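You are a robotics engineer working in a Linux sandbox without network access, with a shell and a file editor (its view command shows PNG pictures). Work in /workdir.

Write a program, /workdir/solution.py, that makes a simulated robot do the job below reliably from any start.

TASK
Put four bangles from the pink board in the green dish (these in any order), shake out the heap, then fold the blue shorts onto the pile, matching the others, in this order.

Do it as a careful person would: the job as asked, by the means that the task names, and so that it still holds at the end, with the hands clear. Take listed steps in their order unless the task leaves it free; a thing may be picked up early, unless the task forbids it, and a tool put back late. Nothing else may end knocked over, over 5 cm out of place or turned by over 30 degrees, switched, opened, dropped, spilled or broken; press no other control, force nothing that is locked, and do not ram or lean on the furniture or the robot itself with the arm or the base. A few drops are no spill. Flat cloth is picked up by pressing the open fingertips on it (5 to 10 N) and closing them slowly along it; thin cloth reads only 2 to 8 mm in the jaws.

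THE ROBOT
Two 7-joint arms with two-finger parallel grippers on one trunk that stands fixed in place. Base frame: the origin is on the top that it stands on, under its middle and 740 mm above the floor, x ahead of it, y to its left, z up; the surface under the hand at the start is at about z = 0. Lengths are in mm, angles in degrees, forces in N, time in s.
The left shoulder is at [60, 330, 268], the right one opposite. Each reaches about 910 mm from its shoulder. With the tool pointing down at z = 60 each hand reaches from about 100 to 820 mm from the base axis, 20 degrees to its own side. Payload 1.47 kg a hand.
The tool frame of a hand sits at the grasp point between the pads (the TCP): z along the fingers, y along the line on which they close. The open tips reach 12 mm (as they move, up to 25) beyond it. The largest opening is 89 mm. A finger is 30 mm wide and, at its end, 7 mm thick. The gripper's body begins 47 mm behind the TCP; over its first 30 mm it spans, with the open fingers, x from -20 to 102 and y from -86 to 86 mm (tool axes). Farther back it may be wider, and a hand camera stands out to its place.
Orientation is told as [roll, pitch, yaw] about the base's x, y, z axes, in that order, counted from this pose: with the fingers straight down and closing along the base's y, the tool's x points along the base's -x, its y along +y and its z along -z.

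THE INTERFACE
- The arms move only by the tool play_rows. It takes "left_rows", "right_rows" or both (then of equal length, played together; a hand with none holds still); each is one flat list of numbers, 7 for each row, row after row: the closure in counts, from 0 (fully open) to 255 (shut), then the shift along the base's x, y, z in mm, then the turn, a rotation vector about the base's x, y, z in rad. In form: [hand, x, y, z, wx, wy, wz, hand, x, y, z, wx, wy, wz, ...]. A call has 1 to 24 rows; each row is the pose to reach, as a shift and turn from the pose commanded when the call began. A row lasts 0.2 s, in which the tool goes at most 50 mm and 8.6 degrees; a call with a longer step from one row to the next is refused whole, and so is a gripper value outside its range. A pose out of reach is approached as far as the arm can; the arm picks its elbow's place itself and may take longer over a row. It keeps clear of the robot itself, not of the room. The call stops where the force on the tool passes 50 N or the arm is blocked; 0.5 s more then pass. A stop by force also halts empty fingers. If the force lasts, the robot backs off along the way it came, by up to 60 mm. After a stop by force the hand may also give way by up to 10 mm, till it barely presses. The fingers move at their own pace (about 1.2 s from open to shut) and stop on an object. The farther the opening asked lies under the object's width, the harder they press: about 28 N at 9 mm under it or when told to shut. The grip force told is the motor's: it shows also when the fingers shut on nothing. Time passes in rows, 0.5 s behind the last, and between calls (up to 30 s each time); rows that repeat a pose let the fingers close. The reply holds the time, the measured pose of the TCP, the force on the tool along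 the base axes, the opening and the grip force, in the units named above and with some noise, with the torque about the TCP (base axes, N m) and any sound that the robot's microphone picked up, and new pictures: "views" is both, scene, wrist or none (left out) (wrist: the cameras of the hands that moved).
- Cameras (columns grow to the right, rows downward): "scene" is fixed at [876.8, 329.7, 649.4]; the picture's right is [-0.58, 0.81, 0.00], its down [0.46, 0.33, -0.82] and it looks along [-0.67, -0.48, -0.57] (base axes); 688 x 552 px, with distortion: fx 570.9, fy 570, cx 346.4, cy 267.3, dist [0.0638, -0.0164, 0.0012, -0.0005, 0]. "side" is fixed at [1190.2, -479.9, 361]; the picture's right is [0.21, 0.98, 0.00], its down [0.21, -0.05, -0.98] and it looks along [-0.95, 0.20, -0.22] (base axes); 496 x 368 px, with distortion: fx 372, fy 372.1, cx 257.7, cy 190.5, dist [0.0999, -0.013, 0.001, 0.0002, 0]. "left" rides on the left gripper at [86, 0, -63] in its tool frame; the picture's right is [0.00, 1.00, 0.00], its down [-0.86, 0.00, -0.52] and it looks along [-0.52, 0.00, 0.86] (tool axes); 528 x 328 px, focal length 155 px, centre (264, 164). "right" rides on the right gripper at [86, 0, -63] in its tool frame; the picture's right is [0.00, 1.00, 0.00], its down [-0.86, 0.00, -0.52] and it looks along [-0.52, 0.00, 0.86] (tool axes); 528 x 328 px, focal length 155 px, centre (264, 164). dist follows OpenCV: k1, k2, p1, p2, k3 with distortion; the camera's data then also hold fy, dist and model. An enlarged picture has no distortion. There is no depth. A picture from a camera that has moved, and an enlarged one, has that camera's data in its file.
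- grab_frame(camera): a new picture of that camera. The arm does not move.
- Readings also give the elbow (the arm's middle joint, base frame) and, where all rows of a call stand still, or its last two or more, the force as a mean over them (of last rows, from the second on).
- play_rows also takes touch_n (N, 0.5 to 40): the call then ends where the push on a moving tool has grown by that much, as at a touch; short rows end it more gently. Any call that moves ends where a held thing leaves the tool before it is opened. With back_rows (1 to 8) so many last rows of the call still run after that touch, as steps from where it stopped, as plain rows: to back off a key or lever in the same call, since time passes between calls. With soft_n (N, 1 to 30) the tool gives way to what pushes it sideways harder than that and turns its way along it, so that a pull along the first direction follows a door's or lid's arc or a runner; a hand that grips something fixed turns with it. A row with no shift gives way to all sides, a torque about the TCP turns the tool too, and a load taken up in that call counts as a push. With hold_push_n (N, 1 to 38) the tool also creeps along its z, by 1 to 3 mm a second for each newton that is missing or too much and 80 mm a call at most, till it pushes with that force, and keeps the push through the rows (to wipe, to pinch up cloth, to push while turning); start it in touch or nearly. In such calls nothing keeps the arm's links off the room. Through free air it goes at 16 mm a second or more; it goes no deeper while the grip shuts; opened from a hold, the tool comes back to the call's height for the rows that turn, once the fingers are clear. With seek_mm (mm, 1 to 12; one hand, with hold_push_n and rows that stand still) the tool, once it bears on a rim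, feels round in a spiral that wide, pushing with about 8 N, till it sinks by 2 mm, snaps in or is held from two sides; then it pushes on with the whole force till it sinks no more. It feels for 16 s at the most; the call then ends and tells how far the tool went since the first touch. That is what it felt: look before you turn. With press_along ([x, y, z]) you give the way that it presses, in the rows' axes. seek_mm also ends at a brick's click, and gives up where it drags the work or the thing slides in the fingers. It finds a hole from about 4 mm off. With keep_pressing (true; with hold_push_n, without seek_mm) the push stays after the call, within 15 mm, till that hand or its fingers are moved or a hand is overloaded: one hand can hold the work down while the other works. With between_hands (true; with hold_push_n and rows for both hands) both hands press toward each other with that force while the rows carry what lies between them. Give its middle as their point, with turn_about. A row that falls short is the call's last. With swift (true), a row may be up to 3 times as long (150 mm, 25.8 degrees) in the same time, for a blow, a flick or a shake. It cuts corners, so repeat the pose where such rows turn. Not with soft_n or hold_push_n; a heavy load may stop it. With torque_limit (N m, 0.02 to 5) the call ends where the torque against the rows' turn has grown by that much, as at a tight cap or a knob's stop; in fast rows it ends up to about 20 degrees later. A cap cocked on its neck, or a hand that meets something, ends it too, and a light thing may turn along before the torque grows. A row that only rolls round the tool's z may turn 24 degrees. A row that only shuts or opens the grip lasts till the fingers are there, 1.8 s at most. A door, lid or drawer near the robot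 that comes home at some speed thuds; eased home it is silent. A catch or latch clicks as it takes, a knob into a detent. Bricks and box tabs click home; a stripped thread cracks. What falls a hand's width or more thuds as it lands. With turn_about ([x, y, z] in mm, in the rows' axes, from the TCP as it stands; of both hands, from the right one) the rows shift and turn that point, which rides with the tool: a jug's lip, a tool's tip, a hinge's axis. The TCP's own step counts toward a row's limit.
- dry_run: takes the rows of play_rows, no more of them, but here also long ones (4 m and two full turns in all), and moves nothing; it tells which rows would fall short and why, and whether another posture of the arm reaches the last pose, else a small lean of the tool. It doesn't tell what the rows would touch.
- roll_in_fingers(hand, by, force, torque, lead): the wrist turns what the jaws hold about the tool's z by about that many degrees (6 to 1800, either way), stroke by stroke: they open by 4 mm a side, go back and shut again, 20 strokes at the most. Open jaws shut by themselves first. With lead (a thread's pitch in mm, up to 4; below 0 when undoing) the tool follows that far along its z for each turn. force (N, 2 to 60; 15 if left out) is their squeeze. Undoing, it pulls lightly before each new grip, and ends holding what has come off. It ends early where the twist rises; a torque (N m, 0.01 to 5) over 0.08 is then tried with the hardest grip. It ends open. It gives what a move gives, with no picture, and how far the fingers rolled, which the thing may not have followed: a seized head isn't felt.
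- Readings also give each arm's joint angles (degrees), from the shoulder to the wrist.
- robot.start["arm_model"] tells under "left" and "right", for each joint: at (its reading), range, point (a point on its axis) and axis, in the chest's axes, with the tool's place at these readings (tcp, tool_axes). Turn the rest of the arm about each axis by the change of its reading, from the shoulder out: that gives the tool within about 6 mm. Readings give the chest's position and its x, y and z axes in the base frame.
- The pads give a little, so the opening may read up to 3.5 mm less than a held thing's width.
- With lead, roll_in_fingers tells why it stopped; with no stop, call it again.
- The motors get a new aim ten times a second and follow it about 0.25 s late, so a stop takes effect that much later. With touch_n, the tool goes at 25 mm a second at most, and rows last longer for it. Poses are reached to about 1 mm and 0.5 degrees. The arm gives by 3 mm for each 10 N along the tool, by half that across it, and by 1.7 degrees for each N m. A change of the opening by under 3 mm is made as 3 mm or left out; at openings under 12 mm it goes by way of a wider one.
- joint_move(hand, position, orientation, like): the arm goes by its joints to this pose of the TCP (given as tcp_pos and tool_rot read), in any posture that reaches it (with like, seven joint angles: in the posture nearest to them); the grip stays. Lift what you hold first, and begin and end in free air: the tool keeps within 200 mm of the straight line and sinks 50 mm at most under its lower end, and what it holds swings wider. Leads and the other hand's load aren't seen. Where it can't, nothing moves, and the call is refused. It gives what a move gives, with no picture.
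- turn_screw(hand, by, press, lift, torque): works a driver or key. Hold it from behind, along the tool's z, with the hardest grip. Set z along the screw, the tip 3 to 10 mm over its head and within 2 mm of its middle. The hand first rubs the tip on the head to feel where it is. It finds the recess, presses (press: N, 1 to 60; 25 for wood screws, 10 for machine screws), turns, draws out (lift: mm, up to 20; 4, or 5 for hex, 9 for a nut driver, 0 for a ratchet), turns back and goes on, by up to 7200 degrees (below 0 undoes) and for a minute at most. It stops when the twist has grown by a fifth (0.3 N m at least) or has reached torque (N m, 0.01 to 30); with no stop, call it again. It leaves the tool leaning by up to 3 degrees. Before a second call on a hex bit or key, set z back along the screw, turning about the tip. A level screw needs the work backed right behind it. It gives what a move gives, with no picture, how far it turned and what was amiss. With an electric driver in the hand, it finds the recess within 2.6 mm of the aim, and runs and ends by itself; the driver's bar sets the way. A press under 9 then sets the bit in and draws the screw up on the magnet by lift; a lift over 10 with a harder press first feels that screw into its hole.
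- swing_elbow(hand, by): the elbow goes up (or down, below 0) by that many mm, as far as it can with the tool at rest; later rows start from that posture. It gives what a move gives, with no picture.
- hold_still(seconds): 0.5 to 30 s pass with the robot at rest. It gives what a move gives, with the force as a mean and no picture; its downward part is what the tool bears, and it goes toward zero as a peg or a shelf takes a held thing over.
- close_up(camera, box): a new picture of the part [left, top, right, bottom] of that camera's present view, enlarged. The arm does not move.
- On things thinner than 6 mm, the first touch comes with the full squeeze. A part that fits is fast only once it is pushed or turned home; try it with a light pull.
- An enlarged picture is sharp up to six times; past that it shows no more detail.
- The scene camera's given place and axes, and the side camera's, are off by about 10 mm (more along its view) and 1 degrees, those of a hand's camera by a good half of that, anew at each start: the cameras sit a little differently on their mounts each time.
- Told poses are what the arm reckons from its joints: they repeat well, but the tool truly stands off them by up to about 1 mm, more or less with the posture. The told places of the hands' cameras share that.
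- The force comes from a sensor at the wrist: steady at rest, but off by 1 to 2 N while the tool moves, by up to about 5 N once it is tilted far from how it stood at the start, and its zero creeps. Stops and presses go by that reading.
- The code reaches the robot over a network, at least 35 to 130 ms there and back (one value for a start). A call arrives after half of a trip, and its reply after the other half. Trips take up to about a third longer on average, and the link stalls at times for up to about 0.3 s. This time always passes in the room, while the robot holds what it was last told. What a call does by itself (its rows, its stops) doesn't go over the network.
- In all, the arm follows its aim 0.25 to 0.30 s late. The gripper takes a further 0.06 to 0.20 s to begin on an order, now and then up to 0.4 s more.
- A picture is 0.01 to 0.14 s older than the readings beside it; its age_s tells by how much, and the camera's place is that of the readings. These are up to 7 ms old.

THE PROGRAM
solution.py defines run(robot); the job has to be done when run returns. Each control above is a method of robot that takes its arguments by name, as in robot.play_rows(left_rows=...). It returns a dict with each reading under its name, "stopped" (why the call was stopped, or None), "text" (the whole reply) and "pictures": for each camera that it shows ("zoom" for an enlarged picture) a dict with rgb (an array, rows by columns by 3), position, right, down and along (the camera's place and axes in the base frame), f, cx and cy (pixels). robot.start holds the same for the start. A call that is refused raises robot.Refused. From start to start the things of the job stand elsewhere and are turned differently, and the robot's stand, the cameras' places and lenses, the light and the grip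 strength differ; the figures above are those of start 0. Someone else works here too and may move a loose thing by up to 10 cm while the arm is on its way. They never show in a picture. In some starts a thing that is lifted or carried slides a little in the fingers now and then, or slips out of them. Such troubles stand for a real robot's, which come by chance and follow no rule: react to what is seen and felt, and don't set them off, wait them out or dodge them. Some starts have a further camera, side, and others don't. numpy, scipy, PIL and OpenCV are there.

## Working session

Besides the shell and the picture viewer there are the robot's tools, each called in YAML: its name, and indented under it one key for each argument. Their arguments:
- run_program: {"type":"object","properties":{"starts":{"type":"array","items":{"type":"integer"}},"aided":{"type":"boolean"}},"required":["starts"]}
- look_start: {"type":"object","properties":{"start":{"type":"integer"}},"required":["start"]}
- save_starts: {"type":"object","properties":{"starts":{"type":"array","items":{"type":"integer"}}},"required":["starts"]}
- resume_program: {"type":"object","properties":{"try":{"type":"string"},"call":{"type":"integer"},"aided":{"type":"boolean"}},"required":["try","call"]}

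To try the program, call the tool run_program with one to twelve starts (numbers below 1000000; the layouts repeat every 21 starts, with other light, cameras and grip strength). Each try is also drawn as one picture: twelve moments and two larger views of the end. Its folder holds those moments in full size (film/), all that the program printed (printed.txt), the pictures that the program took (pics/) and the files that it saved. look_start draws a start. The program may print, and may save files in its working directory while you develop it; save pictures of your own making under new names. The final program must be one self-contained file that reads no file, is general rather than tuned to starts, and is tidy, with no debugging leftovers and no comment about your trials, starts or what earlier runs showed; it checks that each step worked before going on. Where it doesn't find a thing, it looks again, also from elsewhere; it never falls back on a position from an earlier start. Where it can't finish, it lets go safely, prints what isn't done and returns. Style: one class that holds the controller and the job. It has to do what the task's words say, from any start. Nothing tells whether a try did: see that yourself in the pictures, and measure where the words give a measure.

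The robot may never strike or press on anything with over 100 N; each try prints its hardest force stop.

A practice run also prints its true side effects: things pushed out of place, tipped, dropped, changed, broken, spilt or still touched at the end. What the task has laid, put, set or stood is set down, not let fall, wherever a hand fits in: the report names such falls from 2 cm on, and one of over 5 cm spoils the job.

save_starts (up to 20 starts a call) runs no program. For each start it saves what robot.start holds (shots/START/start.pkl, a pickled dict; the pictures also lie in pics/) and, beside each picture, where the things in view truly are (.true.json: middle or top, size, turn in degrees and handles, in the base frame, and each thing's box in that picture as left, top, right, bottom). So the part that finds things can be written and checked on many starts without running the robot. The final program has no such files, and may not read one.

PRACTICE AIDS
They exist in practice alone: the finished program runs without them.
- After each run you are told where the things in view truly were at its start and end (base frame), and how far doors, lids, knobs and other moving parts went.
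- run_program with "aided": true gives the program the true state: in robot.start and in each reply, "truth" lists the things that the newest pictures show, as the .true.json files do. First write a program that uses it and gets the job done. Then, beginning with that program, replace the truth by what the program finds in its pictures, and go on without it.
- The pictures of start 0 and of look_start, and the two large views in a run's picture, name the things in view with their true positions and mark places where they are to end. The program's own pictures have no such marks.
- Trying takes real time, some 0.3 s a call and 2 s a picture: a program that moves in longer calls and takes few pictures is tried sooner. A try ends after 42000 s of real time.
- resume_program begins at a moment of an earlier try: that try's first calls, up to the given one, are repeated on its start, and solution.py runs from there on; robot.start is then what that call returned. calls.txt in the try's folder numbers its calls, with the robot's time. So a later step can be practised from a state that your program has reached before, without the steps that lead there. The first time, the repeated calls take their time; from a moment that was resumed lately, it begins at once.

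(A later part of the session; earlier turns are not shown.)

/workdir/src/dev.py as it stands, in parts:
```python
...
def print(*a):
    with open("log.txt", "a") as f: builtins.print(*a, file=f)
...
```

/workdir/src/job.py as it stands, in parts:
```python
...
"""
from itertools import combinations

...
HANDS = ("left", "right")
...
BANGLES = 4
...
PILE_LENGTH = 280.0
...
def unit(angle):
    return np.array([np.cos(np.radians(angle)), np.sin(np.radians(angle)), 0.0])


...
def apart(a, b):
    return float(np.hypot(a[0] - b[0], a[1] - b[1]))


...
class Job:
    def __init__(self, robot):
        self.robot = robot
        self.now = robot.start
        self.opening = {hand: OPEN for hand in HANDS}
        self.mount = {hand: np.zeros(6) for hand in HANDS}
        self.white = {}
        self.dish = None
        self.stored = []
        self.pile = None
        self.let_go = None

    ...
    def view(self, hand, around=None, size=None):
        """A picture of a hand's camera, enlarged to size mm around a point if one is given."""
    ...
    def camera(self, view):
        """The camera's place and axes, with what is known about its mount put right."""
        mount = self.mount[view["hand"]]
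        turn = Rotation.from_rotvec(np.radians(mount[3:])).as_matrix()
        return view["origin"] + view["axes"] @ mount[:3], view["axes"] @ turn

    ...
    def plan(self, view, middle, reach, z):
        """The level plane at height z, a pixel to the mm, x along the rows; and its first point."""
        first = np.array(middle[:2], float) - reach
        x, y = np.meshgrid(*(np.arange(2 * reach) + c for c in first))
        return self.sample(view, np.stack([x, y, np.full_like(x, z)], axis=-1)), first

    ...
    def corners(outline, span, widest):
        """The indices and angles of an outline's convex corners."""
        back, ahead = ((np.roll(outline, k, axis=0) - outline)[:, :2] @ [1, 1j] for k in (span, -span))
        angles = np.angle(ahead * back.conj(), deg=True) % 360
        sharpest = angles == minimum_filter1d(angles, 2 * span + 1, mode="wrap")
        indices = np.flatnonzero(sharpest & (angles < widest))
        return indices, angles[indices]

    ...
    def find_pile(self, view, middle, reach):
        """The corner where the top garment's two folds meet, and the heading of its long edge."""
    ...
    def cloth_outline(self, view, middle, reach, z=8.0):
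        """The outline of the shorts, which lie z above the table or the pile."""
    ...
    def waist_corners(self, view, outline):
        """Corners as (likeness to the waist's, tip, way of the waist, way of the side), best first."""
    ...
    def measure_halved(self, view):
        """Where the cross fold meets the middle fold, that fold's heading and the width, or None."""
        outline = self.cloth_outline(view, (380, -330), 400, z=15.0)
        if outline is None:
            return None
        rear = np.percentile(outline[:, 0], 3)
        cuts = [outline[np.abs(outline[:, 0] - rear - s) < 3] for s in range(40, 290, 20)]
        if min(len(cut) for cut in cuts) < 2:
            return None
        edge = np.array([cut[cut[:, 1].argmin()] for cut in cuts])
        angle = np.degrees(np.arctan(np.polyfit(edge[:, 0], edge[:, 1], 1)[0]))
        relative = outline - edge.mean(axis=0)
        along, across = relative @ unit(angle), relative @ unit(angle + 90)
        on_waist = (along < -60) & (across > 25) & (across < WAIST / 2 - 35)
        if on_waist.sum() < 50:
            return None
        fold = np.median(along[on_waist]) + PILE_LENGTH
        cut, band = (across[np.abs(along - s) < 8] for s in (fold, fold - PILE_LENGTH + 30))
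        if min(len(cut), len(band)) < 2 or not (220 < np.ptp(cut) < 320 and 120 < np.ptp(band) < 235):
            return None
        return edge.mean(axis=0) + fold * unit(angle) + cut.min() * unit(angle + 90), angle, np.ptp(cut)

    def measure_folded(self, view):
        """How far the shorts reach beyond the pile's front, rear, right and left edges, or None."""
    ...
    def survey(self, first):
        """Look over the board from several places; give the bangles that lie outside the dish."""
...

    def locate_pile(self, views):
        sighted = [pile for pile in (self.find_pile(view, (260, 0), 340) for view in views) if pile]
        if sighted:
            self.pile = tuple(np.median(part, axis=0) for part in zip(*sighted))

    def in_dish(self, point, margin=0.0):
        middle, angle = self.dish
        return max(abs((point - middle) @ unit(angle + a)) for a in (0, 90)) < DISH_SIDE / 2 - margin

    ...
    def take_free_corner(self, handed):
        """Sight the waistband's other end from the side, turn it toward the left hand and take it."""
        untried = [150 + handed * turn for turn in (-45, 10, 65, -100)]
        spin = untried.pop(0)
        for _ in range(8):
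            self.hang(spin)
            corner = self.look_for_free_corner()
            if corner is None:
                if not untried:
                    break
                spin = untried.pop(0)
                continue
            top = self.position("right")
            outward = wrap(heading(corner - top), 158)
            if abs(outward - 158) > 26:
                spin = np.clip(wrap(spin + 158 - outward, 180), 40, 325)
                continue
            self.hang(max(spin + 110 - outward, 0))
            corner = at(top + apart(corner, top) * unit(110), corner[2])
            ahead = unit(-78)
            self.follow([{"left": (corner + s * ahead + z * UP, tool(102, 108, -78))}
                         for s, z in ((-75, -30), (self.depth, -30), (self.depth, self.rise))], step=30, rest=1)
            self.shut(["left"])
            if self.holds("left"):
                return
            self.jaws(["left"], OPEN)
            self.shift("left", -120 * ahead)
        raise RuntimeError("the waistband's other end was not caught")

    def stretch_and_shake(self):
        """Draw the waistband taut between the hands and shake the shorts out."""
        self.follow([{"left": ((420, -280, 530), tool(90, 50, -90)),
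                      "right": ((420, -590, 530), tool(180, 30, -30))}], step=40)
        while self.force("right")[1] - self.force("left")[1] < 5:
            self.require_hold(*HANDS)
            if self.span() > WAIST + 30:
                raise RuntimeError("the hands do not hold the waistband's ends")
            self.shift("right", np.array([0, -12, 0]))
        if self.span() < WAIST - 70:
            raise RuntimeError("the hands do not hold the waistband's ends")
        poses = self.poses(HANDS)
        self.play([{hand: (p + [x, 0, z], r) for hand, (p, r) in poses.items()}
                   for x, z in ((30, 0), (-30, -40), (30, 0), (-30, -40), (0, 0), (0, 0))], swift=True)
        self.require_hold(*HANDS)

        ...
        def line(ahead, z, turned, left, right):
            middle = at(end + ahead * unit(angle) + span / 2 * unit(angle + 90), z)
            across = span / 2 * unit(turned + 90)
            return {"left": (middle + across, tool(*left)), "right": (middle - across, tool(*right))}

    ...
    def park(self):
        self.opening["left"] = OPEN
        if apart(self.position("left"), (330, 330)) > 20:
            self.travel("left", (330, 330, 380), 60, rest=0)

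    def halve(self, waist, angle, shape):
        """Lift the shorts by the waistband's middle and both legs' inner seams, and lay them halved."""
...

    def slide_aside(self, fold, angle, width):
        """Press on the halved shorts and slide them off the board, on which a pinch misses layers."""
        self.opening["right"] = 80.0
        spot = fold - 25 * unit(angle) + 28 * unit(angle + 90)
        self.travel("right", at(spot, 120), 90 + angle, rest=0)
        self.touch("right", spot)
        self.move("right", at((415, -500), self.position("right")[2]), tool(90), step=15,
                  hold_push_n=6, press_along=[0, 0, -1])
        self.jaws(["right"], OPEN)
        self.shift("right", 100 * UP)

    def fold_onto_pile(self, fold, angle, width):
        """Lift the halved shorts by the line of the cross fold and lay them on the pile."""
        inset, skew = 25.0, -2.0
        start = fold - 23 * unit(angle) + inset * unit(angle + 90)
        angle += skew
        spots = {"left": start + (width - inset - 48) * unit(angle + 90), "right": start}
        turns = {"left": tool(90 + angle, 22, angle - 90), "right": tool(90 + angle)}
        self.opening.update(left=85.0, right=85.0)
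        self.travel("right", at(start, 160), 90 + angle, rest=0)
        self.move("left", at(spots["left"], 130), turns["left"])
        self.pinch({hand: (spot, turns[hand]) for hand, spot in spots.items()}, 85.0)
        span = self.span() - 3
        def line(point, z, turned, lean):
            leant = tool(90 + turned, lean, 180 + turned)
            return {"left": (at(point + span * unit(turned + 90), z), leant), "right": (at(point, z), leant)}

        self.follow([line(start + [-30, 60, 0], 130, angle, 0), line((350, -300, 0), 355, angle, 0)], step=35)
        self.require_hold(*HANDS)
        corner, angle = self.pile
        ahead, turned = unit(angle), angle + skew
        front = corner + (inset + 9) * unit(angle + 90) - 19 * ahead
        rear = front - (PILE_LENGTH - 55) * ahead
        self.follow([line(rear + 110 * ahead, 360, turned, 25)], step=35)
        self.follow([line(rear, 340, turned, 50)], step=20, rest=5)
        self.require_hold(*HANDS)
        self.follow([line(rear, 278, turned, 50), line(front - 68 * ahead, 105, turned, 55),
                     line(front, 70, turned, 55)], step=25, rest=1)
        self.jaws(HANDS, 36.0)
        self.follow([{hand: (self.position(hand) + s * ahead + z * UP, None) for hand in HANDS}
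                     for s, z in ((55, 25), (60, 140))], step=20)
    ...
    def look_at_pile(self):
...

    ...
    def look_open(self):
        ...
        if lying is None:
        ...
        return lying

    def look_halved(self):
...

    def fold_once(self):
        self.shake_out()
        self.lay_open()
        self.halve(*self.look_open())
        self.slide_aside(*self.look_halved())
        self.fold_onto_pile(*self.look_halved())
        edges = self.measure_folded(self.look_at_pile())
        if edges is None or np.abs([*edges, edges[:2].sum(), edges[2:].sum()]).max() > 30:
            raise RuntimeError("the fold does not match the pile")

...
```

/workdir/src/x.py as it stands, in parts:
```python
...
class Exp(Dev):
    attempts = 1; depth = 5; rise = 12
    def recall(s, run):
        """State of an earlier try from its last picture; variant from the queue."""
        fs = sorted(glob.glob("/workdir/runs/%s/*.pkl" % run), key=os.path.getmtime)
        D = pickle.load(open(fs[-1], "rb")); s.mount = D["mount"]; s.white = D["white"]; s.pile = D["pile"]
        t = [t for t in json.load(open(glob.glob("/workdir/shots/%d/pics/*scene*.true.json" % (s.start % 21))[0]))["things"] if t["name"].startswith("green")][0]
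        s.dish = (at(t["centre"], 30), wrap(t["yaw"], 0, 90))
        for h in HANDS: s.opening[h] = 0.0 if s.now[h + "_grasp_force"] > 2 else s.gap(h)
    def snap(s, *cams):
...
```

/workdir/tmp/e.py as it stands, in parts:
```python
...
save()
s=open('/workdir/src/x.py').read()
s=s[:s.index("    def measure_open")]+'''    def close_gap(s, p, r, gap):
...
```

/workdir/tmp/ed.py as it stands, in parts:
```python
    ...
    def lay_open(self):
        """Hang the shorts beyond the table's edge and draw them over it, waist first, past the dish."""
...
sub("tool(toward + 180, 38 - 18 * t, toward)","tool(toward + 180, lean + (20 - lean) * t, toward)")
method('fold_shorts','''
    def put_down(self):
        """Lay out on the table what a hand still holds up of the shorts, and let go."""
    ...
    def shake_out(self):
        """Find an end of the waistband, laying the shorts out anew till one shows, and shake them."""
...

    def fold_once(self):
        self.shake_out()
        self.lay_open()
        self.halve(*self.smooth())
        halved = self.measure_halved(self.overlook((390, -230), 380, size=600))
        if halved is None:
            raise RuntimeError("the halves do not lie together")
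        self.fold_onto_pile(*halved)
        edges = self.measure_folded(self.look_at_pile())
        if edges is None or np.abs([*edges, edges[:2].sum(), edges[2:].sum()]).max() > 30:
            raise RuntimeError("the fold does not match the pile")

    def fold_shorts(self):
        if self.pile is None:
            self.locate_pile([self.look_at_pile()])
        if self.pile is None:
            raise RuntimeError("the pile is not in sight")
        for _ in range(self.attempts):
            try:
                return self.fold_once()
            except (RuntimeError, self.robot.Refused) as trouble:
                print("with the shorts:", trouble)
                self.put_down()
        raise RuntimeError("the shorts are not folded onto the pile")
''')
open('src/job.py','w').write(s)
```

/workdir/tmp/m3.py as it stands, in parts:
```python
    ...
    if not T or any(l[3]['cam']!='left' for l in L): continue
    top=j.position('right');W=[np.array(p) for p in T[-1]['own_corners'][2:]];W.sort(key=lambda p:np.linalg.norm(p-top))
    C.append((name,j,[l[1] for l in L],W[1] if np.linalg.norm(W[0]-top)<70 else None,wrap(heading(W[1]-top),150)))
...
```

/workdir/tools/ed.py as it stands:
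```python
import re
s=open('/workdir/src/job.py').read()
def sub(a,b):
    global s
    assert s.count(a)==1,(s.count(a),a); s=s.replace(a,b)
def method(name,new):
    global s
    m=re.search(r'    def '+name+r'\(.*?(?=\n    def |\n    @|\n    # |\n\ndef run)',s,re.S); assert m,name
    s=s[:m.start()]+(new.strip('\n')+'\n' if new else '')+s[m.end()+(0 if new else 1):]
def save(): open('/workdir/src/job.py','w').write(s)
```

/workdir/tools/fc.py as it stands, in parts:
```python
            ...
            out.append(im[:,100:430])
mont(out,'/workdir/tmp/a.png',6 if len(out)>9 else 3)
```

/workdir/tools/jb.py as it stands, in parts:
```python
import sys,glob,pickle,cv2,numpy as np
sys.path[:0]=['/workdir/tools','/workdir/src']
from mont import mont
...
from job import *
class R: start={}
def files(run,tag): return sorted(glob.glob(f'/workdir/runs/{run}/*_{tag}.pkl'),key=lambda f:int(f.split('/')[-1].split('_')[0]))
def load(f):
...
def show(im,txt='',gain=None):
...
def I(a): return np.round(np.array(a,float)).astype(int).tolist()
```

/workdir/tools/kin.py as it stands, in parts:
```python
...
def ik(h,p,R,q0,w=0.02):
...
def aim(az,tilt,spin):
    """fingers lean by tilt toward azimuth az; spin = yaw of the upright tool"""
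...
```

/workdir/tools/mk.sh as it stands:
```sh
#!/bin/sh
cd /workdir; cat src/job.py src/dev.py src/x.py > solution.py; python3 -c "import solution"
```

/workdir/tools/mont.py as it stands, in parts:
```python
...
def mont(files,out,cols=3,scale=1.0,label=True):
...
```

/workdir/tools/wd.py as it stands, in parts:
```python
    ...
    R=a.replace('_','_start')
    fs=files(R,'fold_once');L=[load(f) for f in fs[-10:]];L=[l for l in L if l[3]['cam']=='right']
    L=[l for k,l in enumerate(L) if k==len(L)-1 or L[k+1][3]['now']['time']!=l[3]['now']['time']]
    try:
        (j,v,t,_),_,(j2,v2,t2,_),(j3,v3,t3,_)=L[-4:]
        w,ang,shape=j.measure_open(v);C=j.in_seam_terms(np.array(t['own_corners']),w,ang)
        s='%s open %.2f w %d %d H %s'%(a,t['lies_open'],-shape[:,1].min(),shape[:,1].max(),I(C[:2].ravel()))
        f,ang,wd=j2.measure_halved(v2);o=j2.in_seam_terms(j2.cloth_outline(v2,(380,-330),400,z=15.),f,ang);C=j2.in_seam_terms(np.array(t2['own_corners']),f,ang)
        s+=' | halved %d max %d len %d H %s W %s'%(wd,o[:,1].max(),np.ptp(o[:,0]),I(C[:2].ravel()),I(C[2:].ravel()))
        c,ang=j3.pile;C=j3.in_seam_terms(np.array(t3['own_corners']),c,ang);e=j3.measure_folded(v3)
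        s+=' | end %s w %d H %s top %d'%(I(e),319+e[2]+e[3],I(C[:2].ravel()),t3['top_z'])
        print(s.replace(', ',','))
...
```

```bash
cd /workdir && cat > tools/tt.py <<'E'
import sys;sys.path[:0]=['/workdir/tools']
from jb import *
# tt.py run_start ...: the state before each pick_anywhere / lift (red: waist corners, green: hem corners, yellow: finder)
ims=[]
for a in sys.argv[1:]:
    R=a.replace('_','_start');L=[load(f) for f in files(R,'fold_once')];last=None
    for j,v,t,D in L:
        if v['focal']<160 or not t: continue
        key=np.array(t['own_corners'])
        if last is not None and np.abs(key-last).max()<25: continue
        last=key
        o=j.cloth_outline(v,(270,-440),520)
        if o is None: continue
        mid=(o.min(0)+o.max(0))/2;im,first=j.plan(v,mid,310,8);im=show(im)
        for n,c in enumerate(t['own_corners']):
            c=np.array(c,float);org=j.camera(v)[0];c=org+(c-org)*(org[2]-8)/(org[2]-c[2])
            cv2.circle(im,tuple(I(c[:2]-first)),9,(0,255,0) if n<2 else (0,0,255),2)
        W=j.waist_corners(v,o)
        for s,tip,al,dn in W:
            if s>0.6: cv2.line(im,tuple(I(tip[:2]-first)),tuple(I((tip+60*al)[:2]-first)),(0,255,255),3)
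        im=cv2.resize(np.ascontiguousarray(im.transpose(1,0,2)[::-1,::-1]),(260,260),interpolation=cv2.INTER_AREA)
        cv2.putText(im,'%s %d '%(a[4:],D['now']['time'])+' '.join('%.1f'%w[0] for w in W[:2]),(3,14),0,.45,(0,0,255));ims.append(im)
mont(ims,'/workdir/tmp/a.png',6)
E
python3 tools/tt.py 050_10 050_15
```

```text
(no output)
```

View /workdir/tmp/a.png

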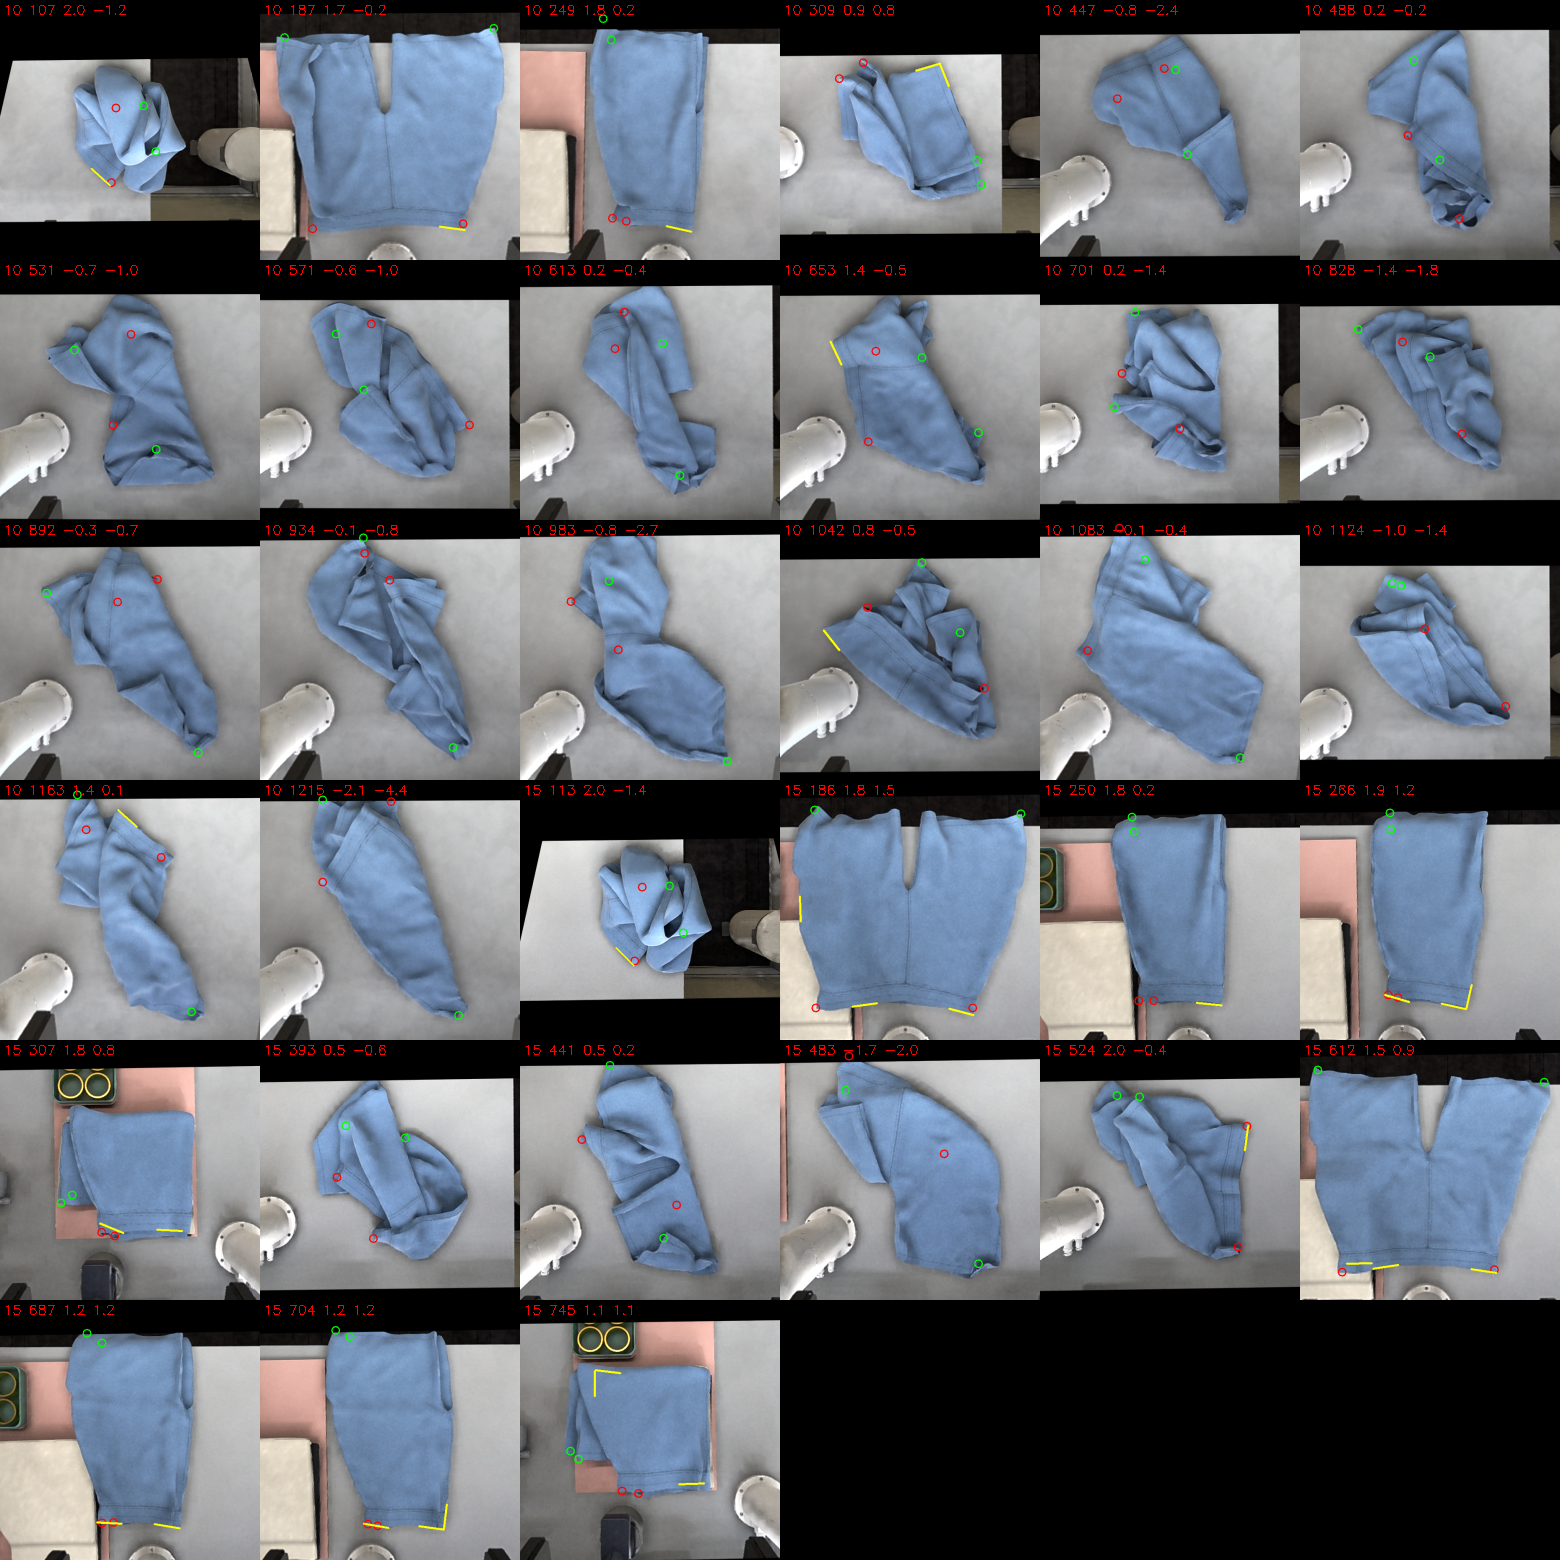

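```bash
cd /workdir && python3 - <<'E'
import sys;sys.path[:0]=['/workdir/tools']
from ed import *
sub('''        """Where the cross fold meets the middle fold, that fold's heading and the width, or None."""''',
'''        """Where the two folds are to meet, the middle fold's heading, the width there and at most."""''')
sub('''        return edge.mean(axis=0) + fold * unit(angle) + cut.min() * unit(angle + 90), angle, np.ptp(cut)''',
'''        corner = edge.mean(axis=0) + fold * unit(angle) + cut.min() * unit(angle + 90)
        return corner, angle, np.ptp(cut), across.max() - cut.min()''')
sub('''    def slide_aside(self, fold, angle, width):''','''    def slide_aside(self, fold, angle):''')
sub('''    def fold_onto_pile(self, fold, angle, width):
        """Lift the halved shorts by the line of the cross fold and lay them on the pile."""
        inset, skew = 25.0, -2.0
        start = fold - 23 * unit(angle) + inset * unit(angle + 90)''','''    def fold_onto_pile(self, fold, angle, width, widest):
        """Lift the halved shorts by the line of the cross fold and lay them on the pile.

        The line is skewed a little, so that the legs fan out to the pile's width. The waistband
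        comes down behind the pile and is drawn onto it, which smooths its corners.
        """
        inset, skew = 25.0, -np.clip((302 - widest) / 4.5, 1, 5)
        short = 15 - 4.5 * skew
        start = fold - short * unit(angle) + inset * unit(angle + 90)''')
sub('''unit(angle + 90) - 19 * ahead
        rear = front - (PILE_LENGTH - 55) * ahead''','''unit(angle + 90) - (short - 4) * ahead
        rear = front - min(PILE_LENGTH - 36 - short + self.back, front[0] - 92) * ahead''')
sub('''                         for s, z in ((-75, -30), (self.depth, -30), (self.depth, self.rise))], step=30, rest=1)''',
'''                         for s, z in ((-75, -30), (10, -30), (10, 15))], step=30, rest=1)''')
sub('''                   for x, z in ((30, 0), (-30, -40), (30, 0), (-30, -40), (0, 0), (0, 0))], swift=True)''',
'''                   for x, z in self.shakes], swift=True)''')
method('locate_pile','''    def locate_pile(self, views):
        """Note where the pile lies, if that is not known yet or it has been moved."""
        sighted = [pile for pile in (self.find_pile(view, (260, 0), 340) for view in views) if pile]
        if sighted:
            pile = tuple(np.median(part, axis=0) for part in zip(*sighted))
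            if self.pile is None or apart(pile[0], self.pile[0]) > 10 or abs(pile[1] - self.pile[1]) > 3:
                self.pile = pile
''')
method('fold_once','''    def fold_once(self):
        self.shake_out()
        self.lay_open()
        self.halve(*self.look_open())
        self.slide_aside(*self.look_halved()[:2])
        self.locate_pile([self.look_at_pile()])
        self.fold_onto_pile(*self.look_halved())
        edges = self.measure_folded(self.look_at_pile())
        if edges is None or edges.max() > 22 or np.abs([*edges, edges[:2].sum(), edges[2:].sum()]).max() > 28:
            raise RuntimeError("the fold does not match the pile")
''')
method('fold_shorts','''    def fold_shorts(self):
        if self.pile is None:
            self.locate_pile([self.look_at_pile()])
        if self.pile is None:
            raise RuntimeError("the pile is not in sight")
        for attempt in range(self.attempts):
            try:
                if attempt:
                    self.put_down()
                return self.fold_once()
            except self.troubles as trouble:
                print("with the shorts:", trouble)
        raise RuntimeError("no attempt at the shorts came out right")
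''')
sub('''            except (RuntimeError, self.robot.Refused) as trouble:
                print("with a bangle:", trouble)''','''            except self.troubles as trouble:
                print("with a bangle:", trouble)''')
sub('''        self.now = robot.start
''','''        self.now = robot.start
        self.troubles = (RuntimeError, robot.Refused)
''')
method('run','''    def give_up(self):
        """Lay down whatever is held and leave both hands open and clear."""
        laying = [self.put_down] if len(self.stored) >= BANGLES else []
        for step in laying + [partial(self.release, hand) for hand in HANDS]:
            try:
                step()
            except self.troubles as trouble:
                print("while letting go:", trouble)

    def run(self):
        undone = ["putting the bangles in the dish", "folding the shorts onto the pile"]
        try:
            self.view("left")
            self.park()
            for step in (self.store_bangles, self.fold_shorts):
                step()
                undone.pop(0)
        except self.troubles as trouble:
            self.give_up()
            print(f"Not done: {' and '.join(undone)} ({trouble}).")
        else:
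            print("The bangles are in the dish and the shorts lie folded on the pile.")
''')
sub('''from itertools import combinations''','''from functools import partial
from itertools import combinations''')
save()
E
sed -i 's/^class R: start={}/class R: start={}; Refused=KeyError/' tools/jb.py
sed -i 's/f,ang,wd=j2.measure_halved(v2)/f,ang,wd,_=j2.measure_halved(v2)/; s/fs\[-10:\]\]/fs[-12:]]/' tools/wd.py
python3 - <<'E'
s=open('/workdir/tools/wd.py').read()
s=s.replace("(j,v,t,_),_,(j2,v2,t2,_),(j3,v3,t3,_)=L[-4:]","if int(R[:3])>50: del L[-3]\n        (j,v,t,_),_,(j2,v2,t2,_),(j3,v3,t3,_)=L[-4:]")
s=s.replace("I(C[:2].ravel()),t3['top_z'])","I(C[:2].ravel()),t3['top_z'])+' W %s'%I(C[2:].ravel())")
open('/workdir/tools/wd.py','w').write(s)
s=open('/workdir/src/x0.py').read()
s=s.replace("attempts = 1; depth = 5; rise = 12","attempts = 1; back = 35; shakes = ((30, 0), (-30, -40), (30, 0), (-30, -40), (0, 0), (0, 0))")
open('/workdir/src/x0.py','w').write(s)
E
tail -5 src/x0.py; cp src/x0.py src/x.py; cat >> src/x.py <<'E'
        k = [1, 3, 8, 2, 5, 7, 14, 18, 4, 10, 17, 19].index(s.start); s.back = (25, 48)[k % 2]; v = k // 2 % 3
        if v == 1: s.shakes = ((60, 0), (60, 0), (-55, -50), (-55, -50)) * 3 + ((0, 0),) * 3
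        if v == 2: s.shakes = ((0, 20), (0, -110), (0, -110), (0, 20)) * 3 + ((0, 0),) * 2
        print("variant", s.back, v); s.give_up = lambda: None
        def bangles(): s.survey(True); s.stored = [0] * 4
        s.store_bangles = bangles
        super().run()
E
sh tools/mk.sh
```

```text
        super().require_hold(*hands)
    def close_gap(s, p, r, gap):
        print("  gap", gap, I(p)); super().close_gap(p, r, gap)
    def run(s):
        here = os.getcwd().split("/")[-1]; s.n = int(here[:3]); s.start = int(here.split("start")[1])
```

```bash
cd /workdir && cat tools/kin.py | head -50; grep -h "^stretch_and_shake" runs/050_start{2,11}/log.txt
```

```text
import numpy as np,pickle
from scipy.spatial.transform import Rotation as Rot
from scipy.optimize import least_squares
M=pickle.load(open('/workdir/shots/0/start.pkl','rb'))['arm_model']
DOWN=np.diag([-1.,1,-1])
def ori(r=0,p=0,y=0): return Rot.from_euler('xyz',[r,p,y],degrees=True).as_matrix()@DOWN
def fk(h,q):
    m=M[h];R=np.eye(3);t=np.zeros(3);pts=[]
    for i in range(7):
        p=np.array(m['point'][i]);a=np.array(m['axis'][i])
        pts.append(R@p+t+[0,0,267.7])
        Ri=Rot.from_rotvec(a/np.linalg.norm(a)*np.radians(q[i]-m['at'][i])).as_matrix()
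        t=R@(p-Ri@p)+t;R=R@Ri
    return R@np.array(m['tcp'])+t+[0,0,267.7],R@np.array(m['tool_axes']).T,pts
def ik(h,p,R,q0,w=0.02):
    lo,hi=np.array(M[h]['range']).T
    def f(q):
        P,Q,_=fk(h,q)
        return np.r_[P-p,Rot.from_matrix(Q@R.T).as_rotvec()*300,w*(q-q0),w*q[2]]
    r=least_squares(f,np.clip(q0,lo+1,hi-1),bounds=(lo,hi))
    return r.x,np.linalg.norm(r.fun[:6])
def aim(az,tilt,spin):
    """fingers lean by tilt toward azimuth az; spin = yaw of the upright tool"""
    ax=np.array([np.sin(np.radians(az)),-np.cos(np.radians(az)),0])
    return Rot.from_rotvec(ax*np.radians(tilt)).as_matrix()@ori(0,0,spin)
if __name__=='__main__':
    np.set_printoptions(precision=0,suppress=True)
    for h,p,R in [('left',[449,0,447],ori(-78,0,0)),('left',[450,-330,350],aim(-90,60,90)),('left',[450,-250,560],aim(-90,60,90)),('left',[580,-330,500],aim(-90,70,90)),('left',[580,-330,500],aim(-55,75,90)),('left',[400,-330,250],aim(-90,50,90)),('left',[200,-330,30],aim(-90,45,90)),('left',[200,-330,30],aim(-120,45,90)),
      ('right',[450,-400,660],aim(0,50,0)),('right',[580,-700,500],aim(0,40,90)),('right',[200,-700,30],aim(0,0,90)),('right',[200,-330,30],aim(0,0,90)),('right',[160,-300,30],aim(0,0,0)),('right',[130,-100,70],aim(0,0,0))]:
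        q,e=ik(h,np.array(p),R,np.array(M[h]['at']))
        print(h,p,'err %.1f'%e,q,'elbow',fk(h,q)[2][3],'wrist',fk(h,q)[2][4])
stretch_and_shake #141 t=215 | l p[419, -282, 529] f[0, -6, -1] g4.0/9 q[46, 24, 9, 57, 28, 59, -43] | r p[420, -623, 530] f[0, 6, -1] g7.2/12 q[-50, -18, 6, 96, 9, 73, -44]
stretch_and_shake #120 t=168 | l p[419, -282, 528] f[0, -6, -2] g5.5/28 q[47, 24, 8, 57, 29, 60, -43] | r p[421, -611, 531] f[0, 6, -2] g6.7/18 q[-47, -20, 5, 98, 8, 73, -43]
```

```bash
cd /workdir && python3 - <<'E'
import sys;sys.path[:0]=['/workdir/tools']
from kin import *
for p in ([480,-280,540],[420,-280,605]): print(ik('left',np.array(p),aim(-90,50,90),np.array([47,24,8,57,29,60,-43.])))
s=open('/workdir/src/x.py').read()
s=s.replace("((60, 0), (60, 0), (-55, -50), (-55, -50)) * 3","((60, 10), (60, 10), (-60, -15), (-60, -15)) * 3").replace("((0, 20), (0, -110), (0, -110), (0, 20)) * 3","((0, 75), (0, 75), (0, -35), (0, -35)) * 4")
open('/workdir/src/x.py','w').write(s)
E
sh tools/mk.sh
```

```text
(array([ 39.16338984,  45.54471103,  30.99164737,  22.90596911,
         5.93485832,  72.33058721, -36.13162329]), np.float64(7.569313419291536))
(array([ 42.63484547,  39.43326259,  31.53039767,  22.90002085,
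         3.40835412,  75.01379521, -29.63154275]), np.float64(14.4259932622806))
```

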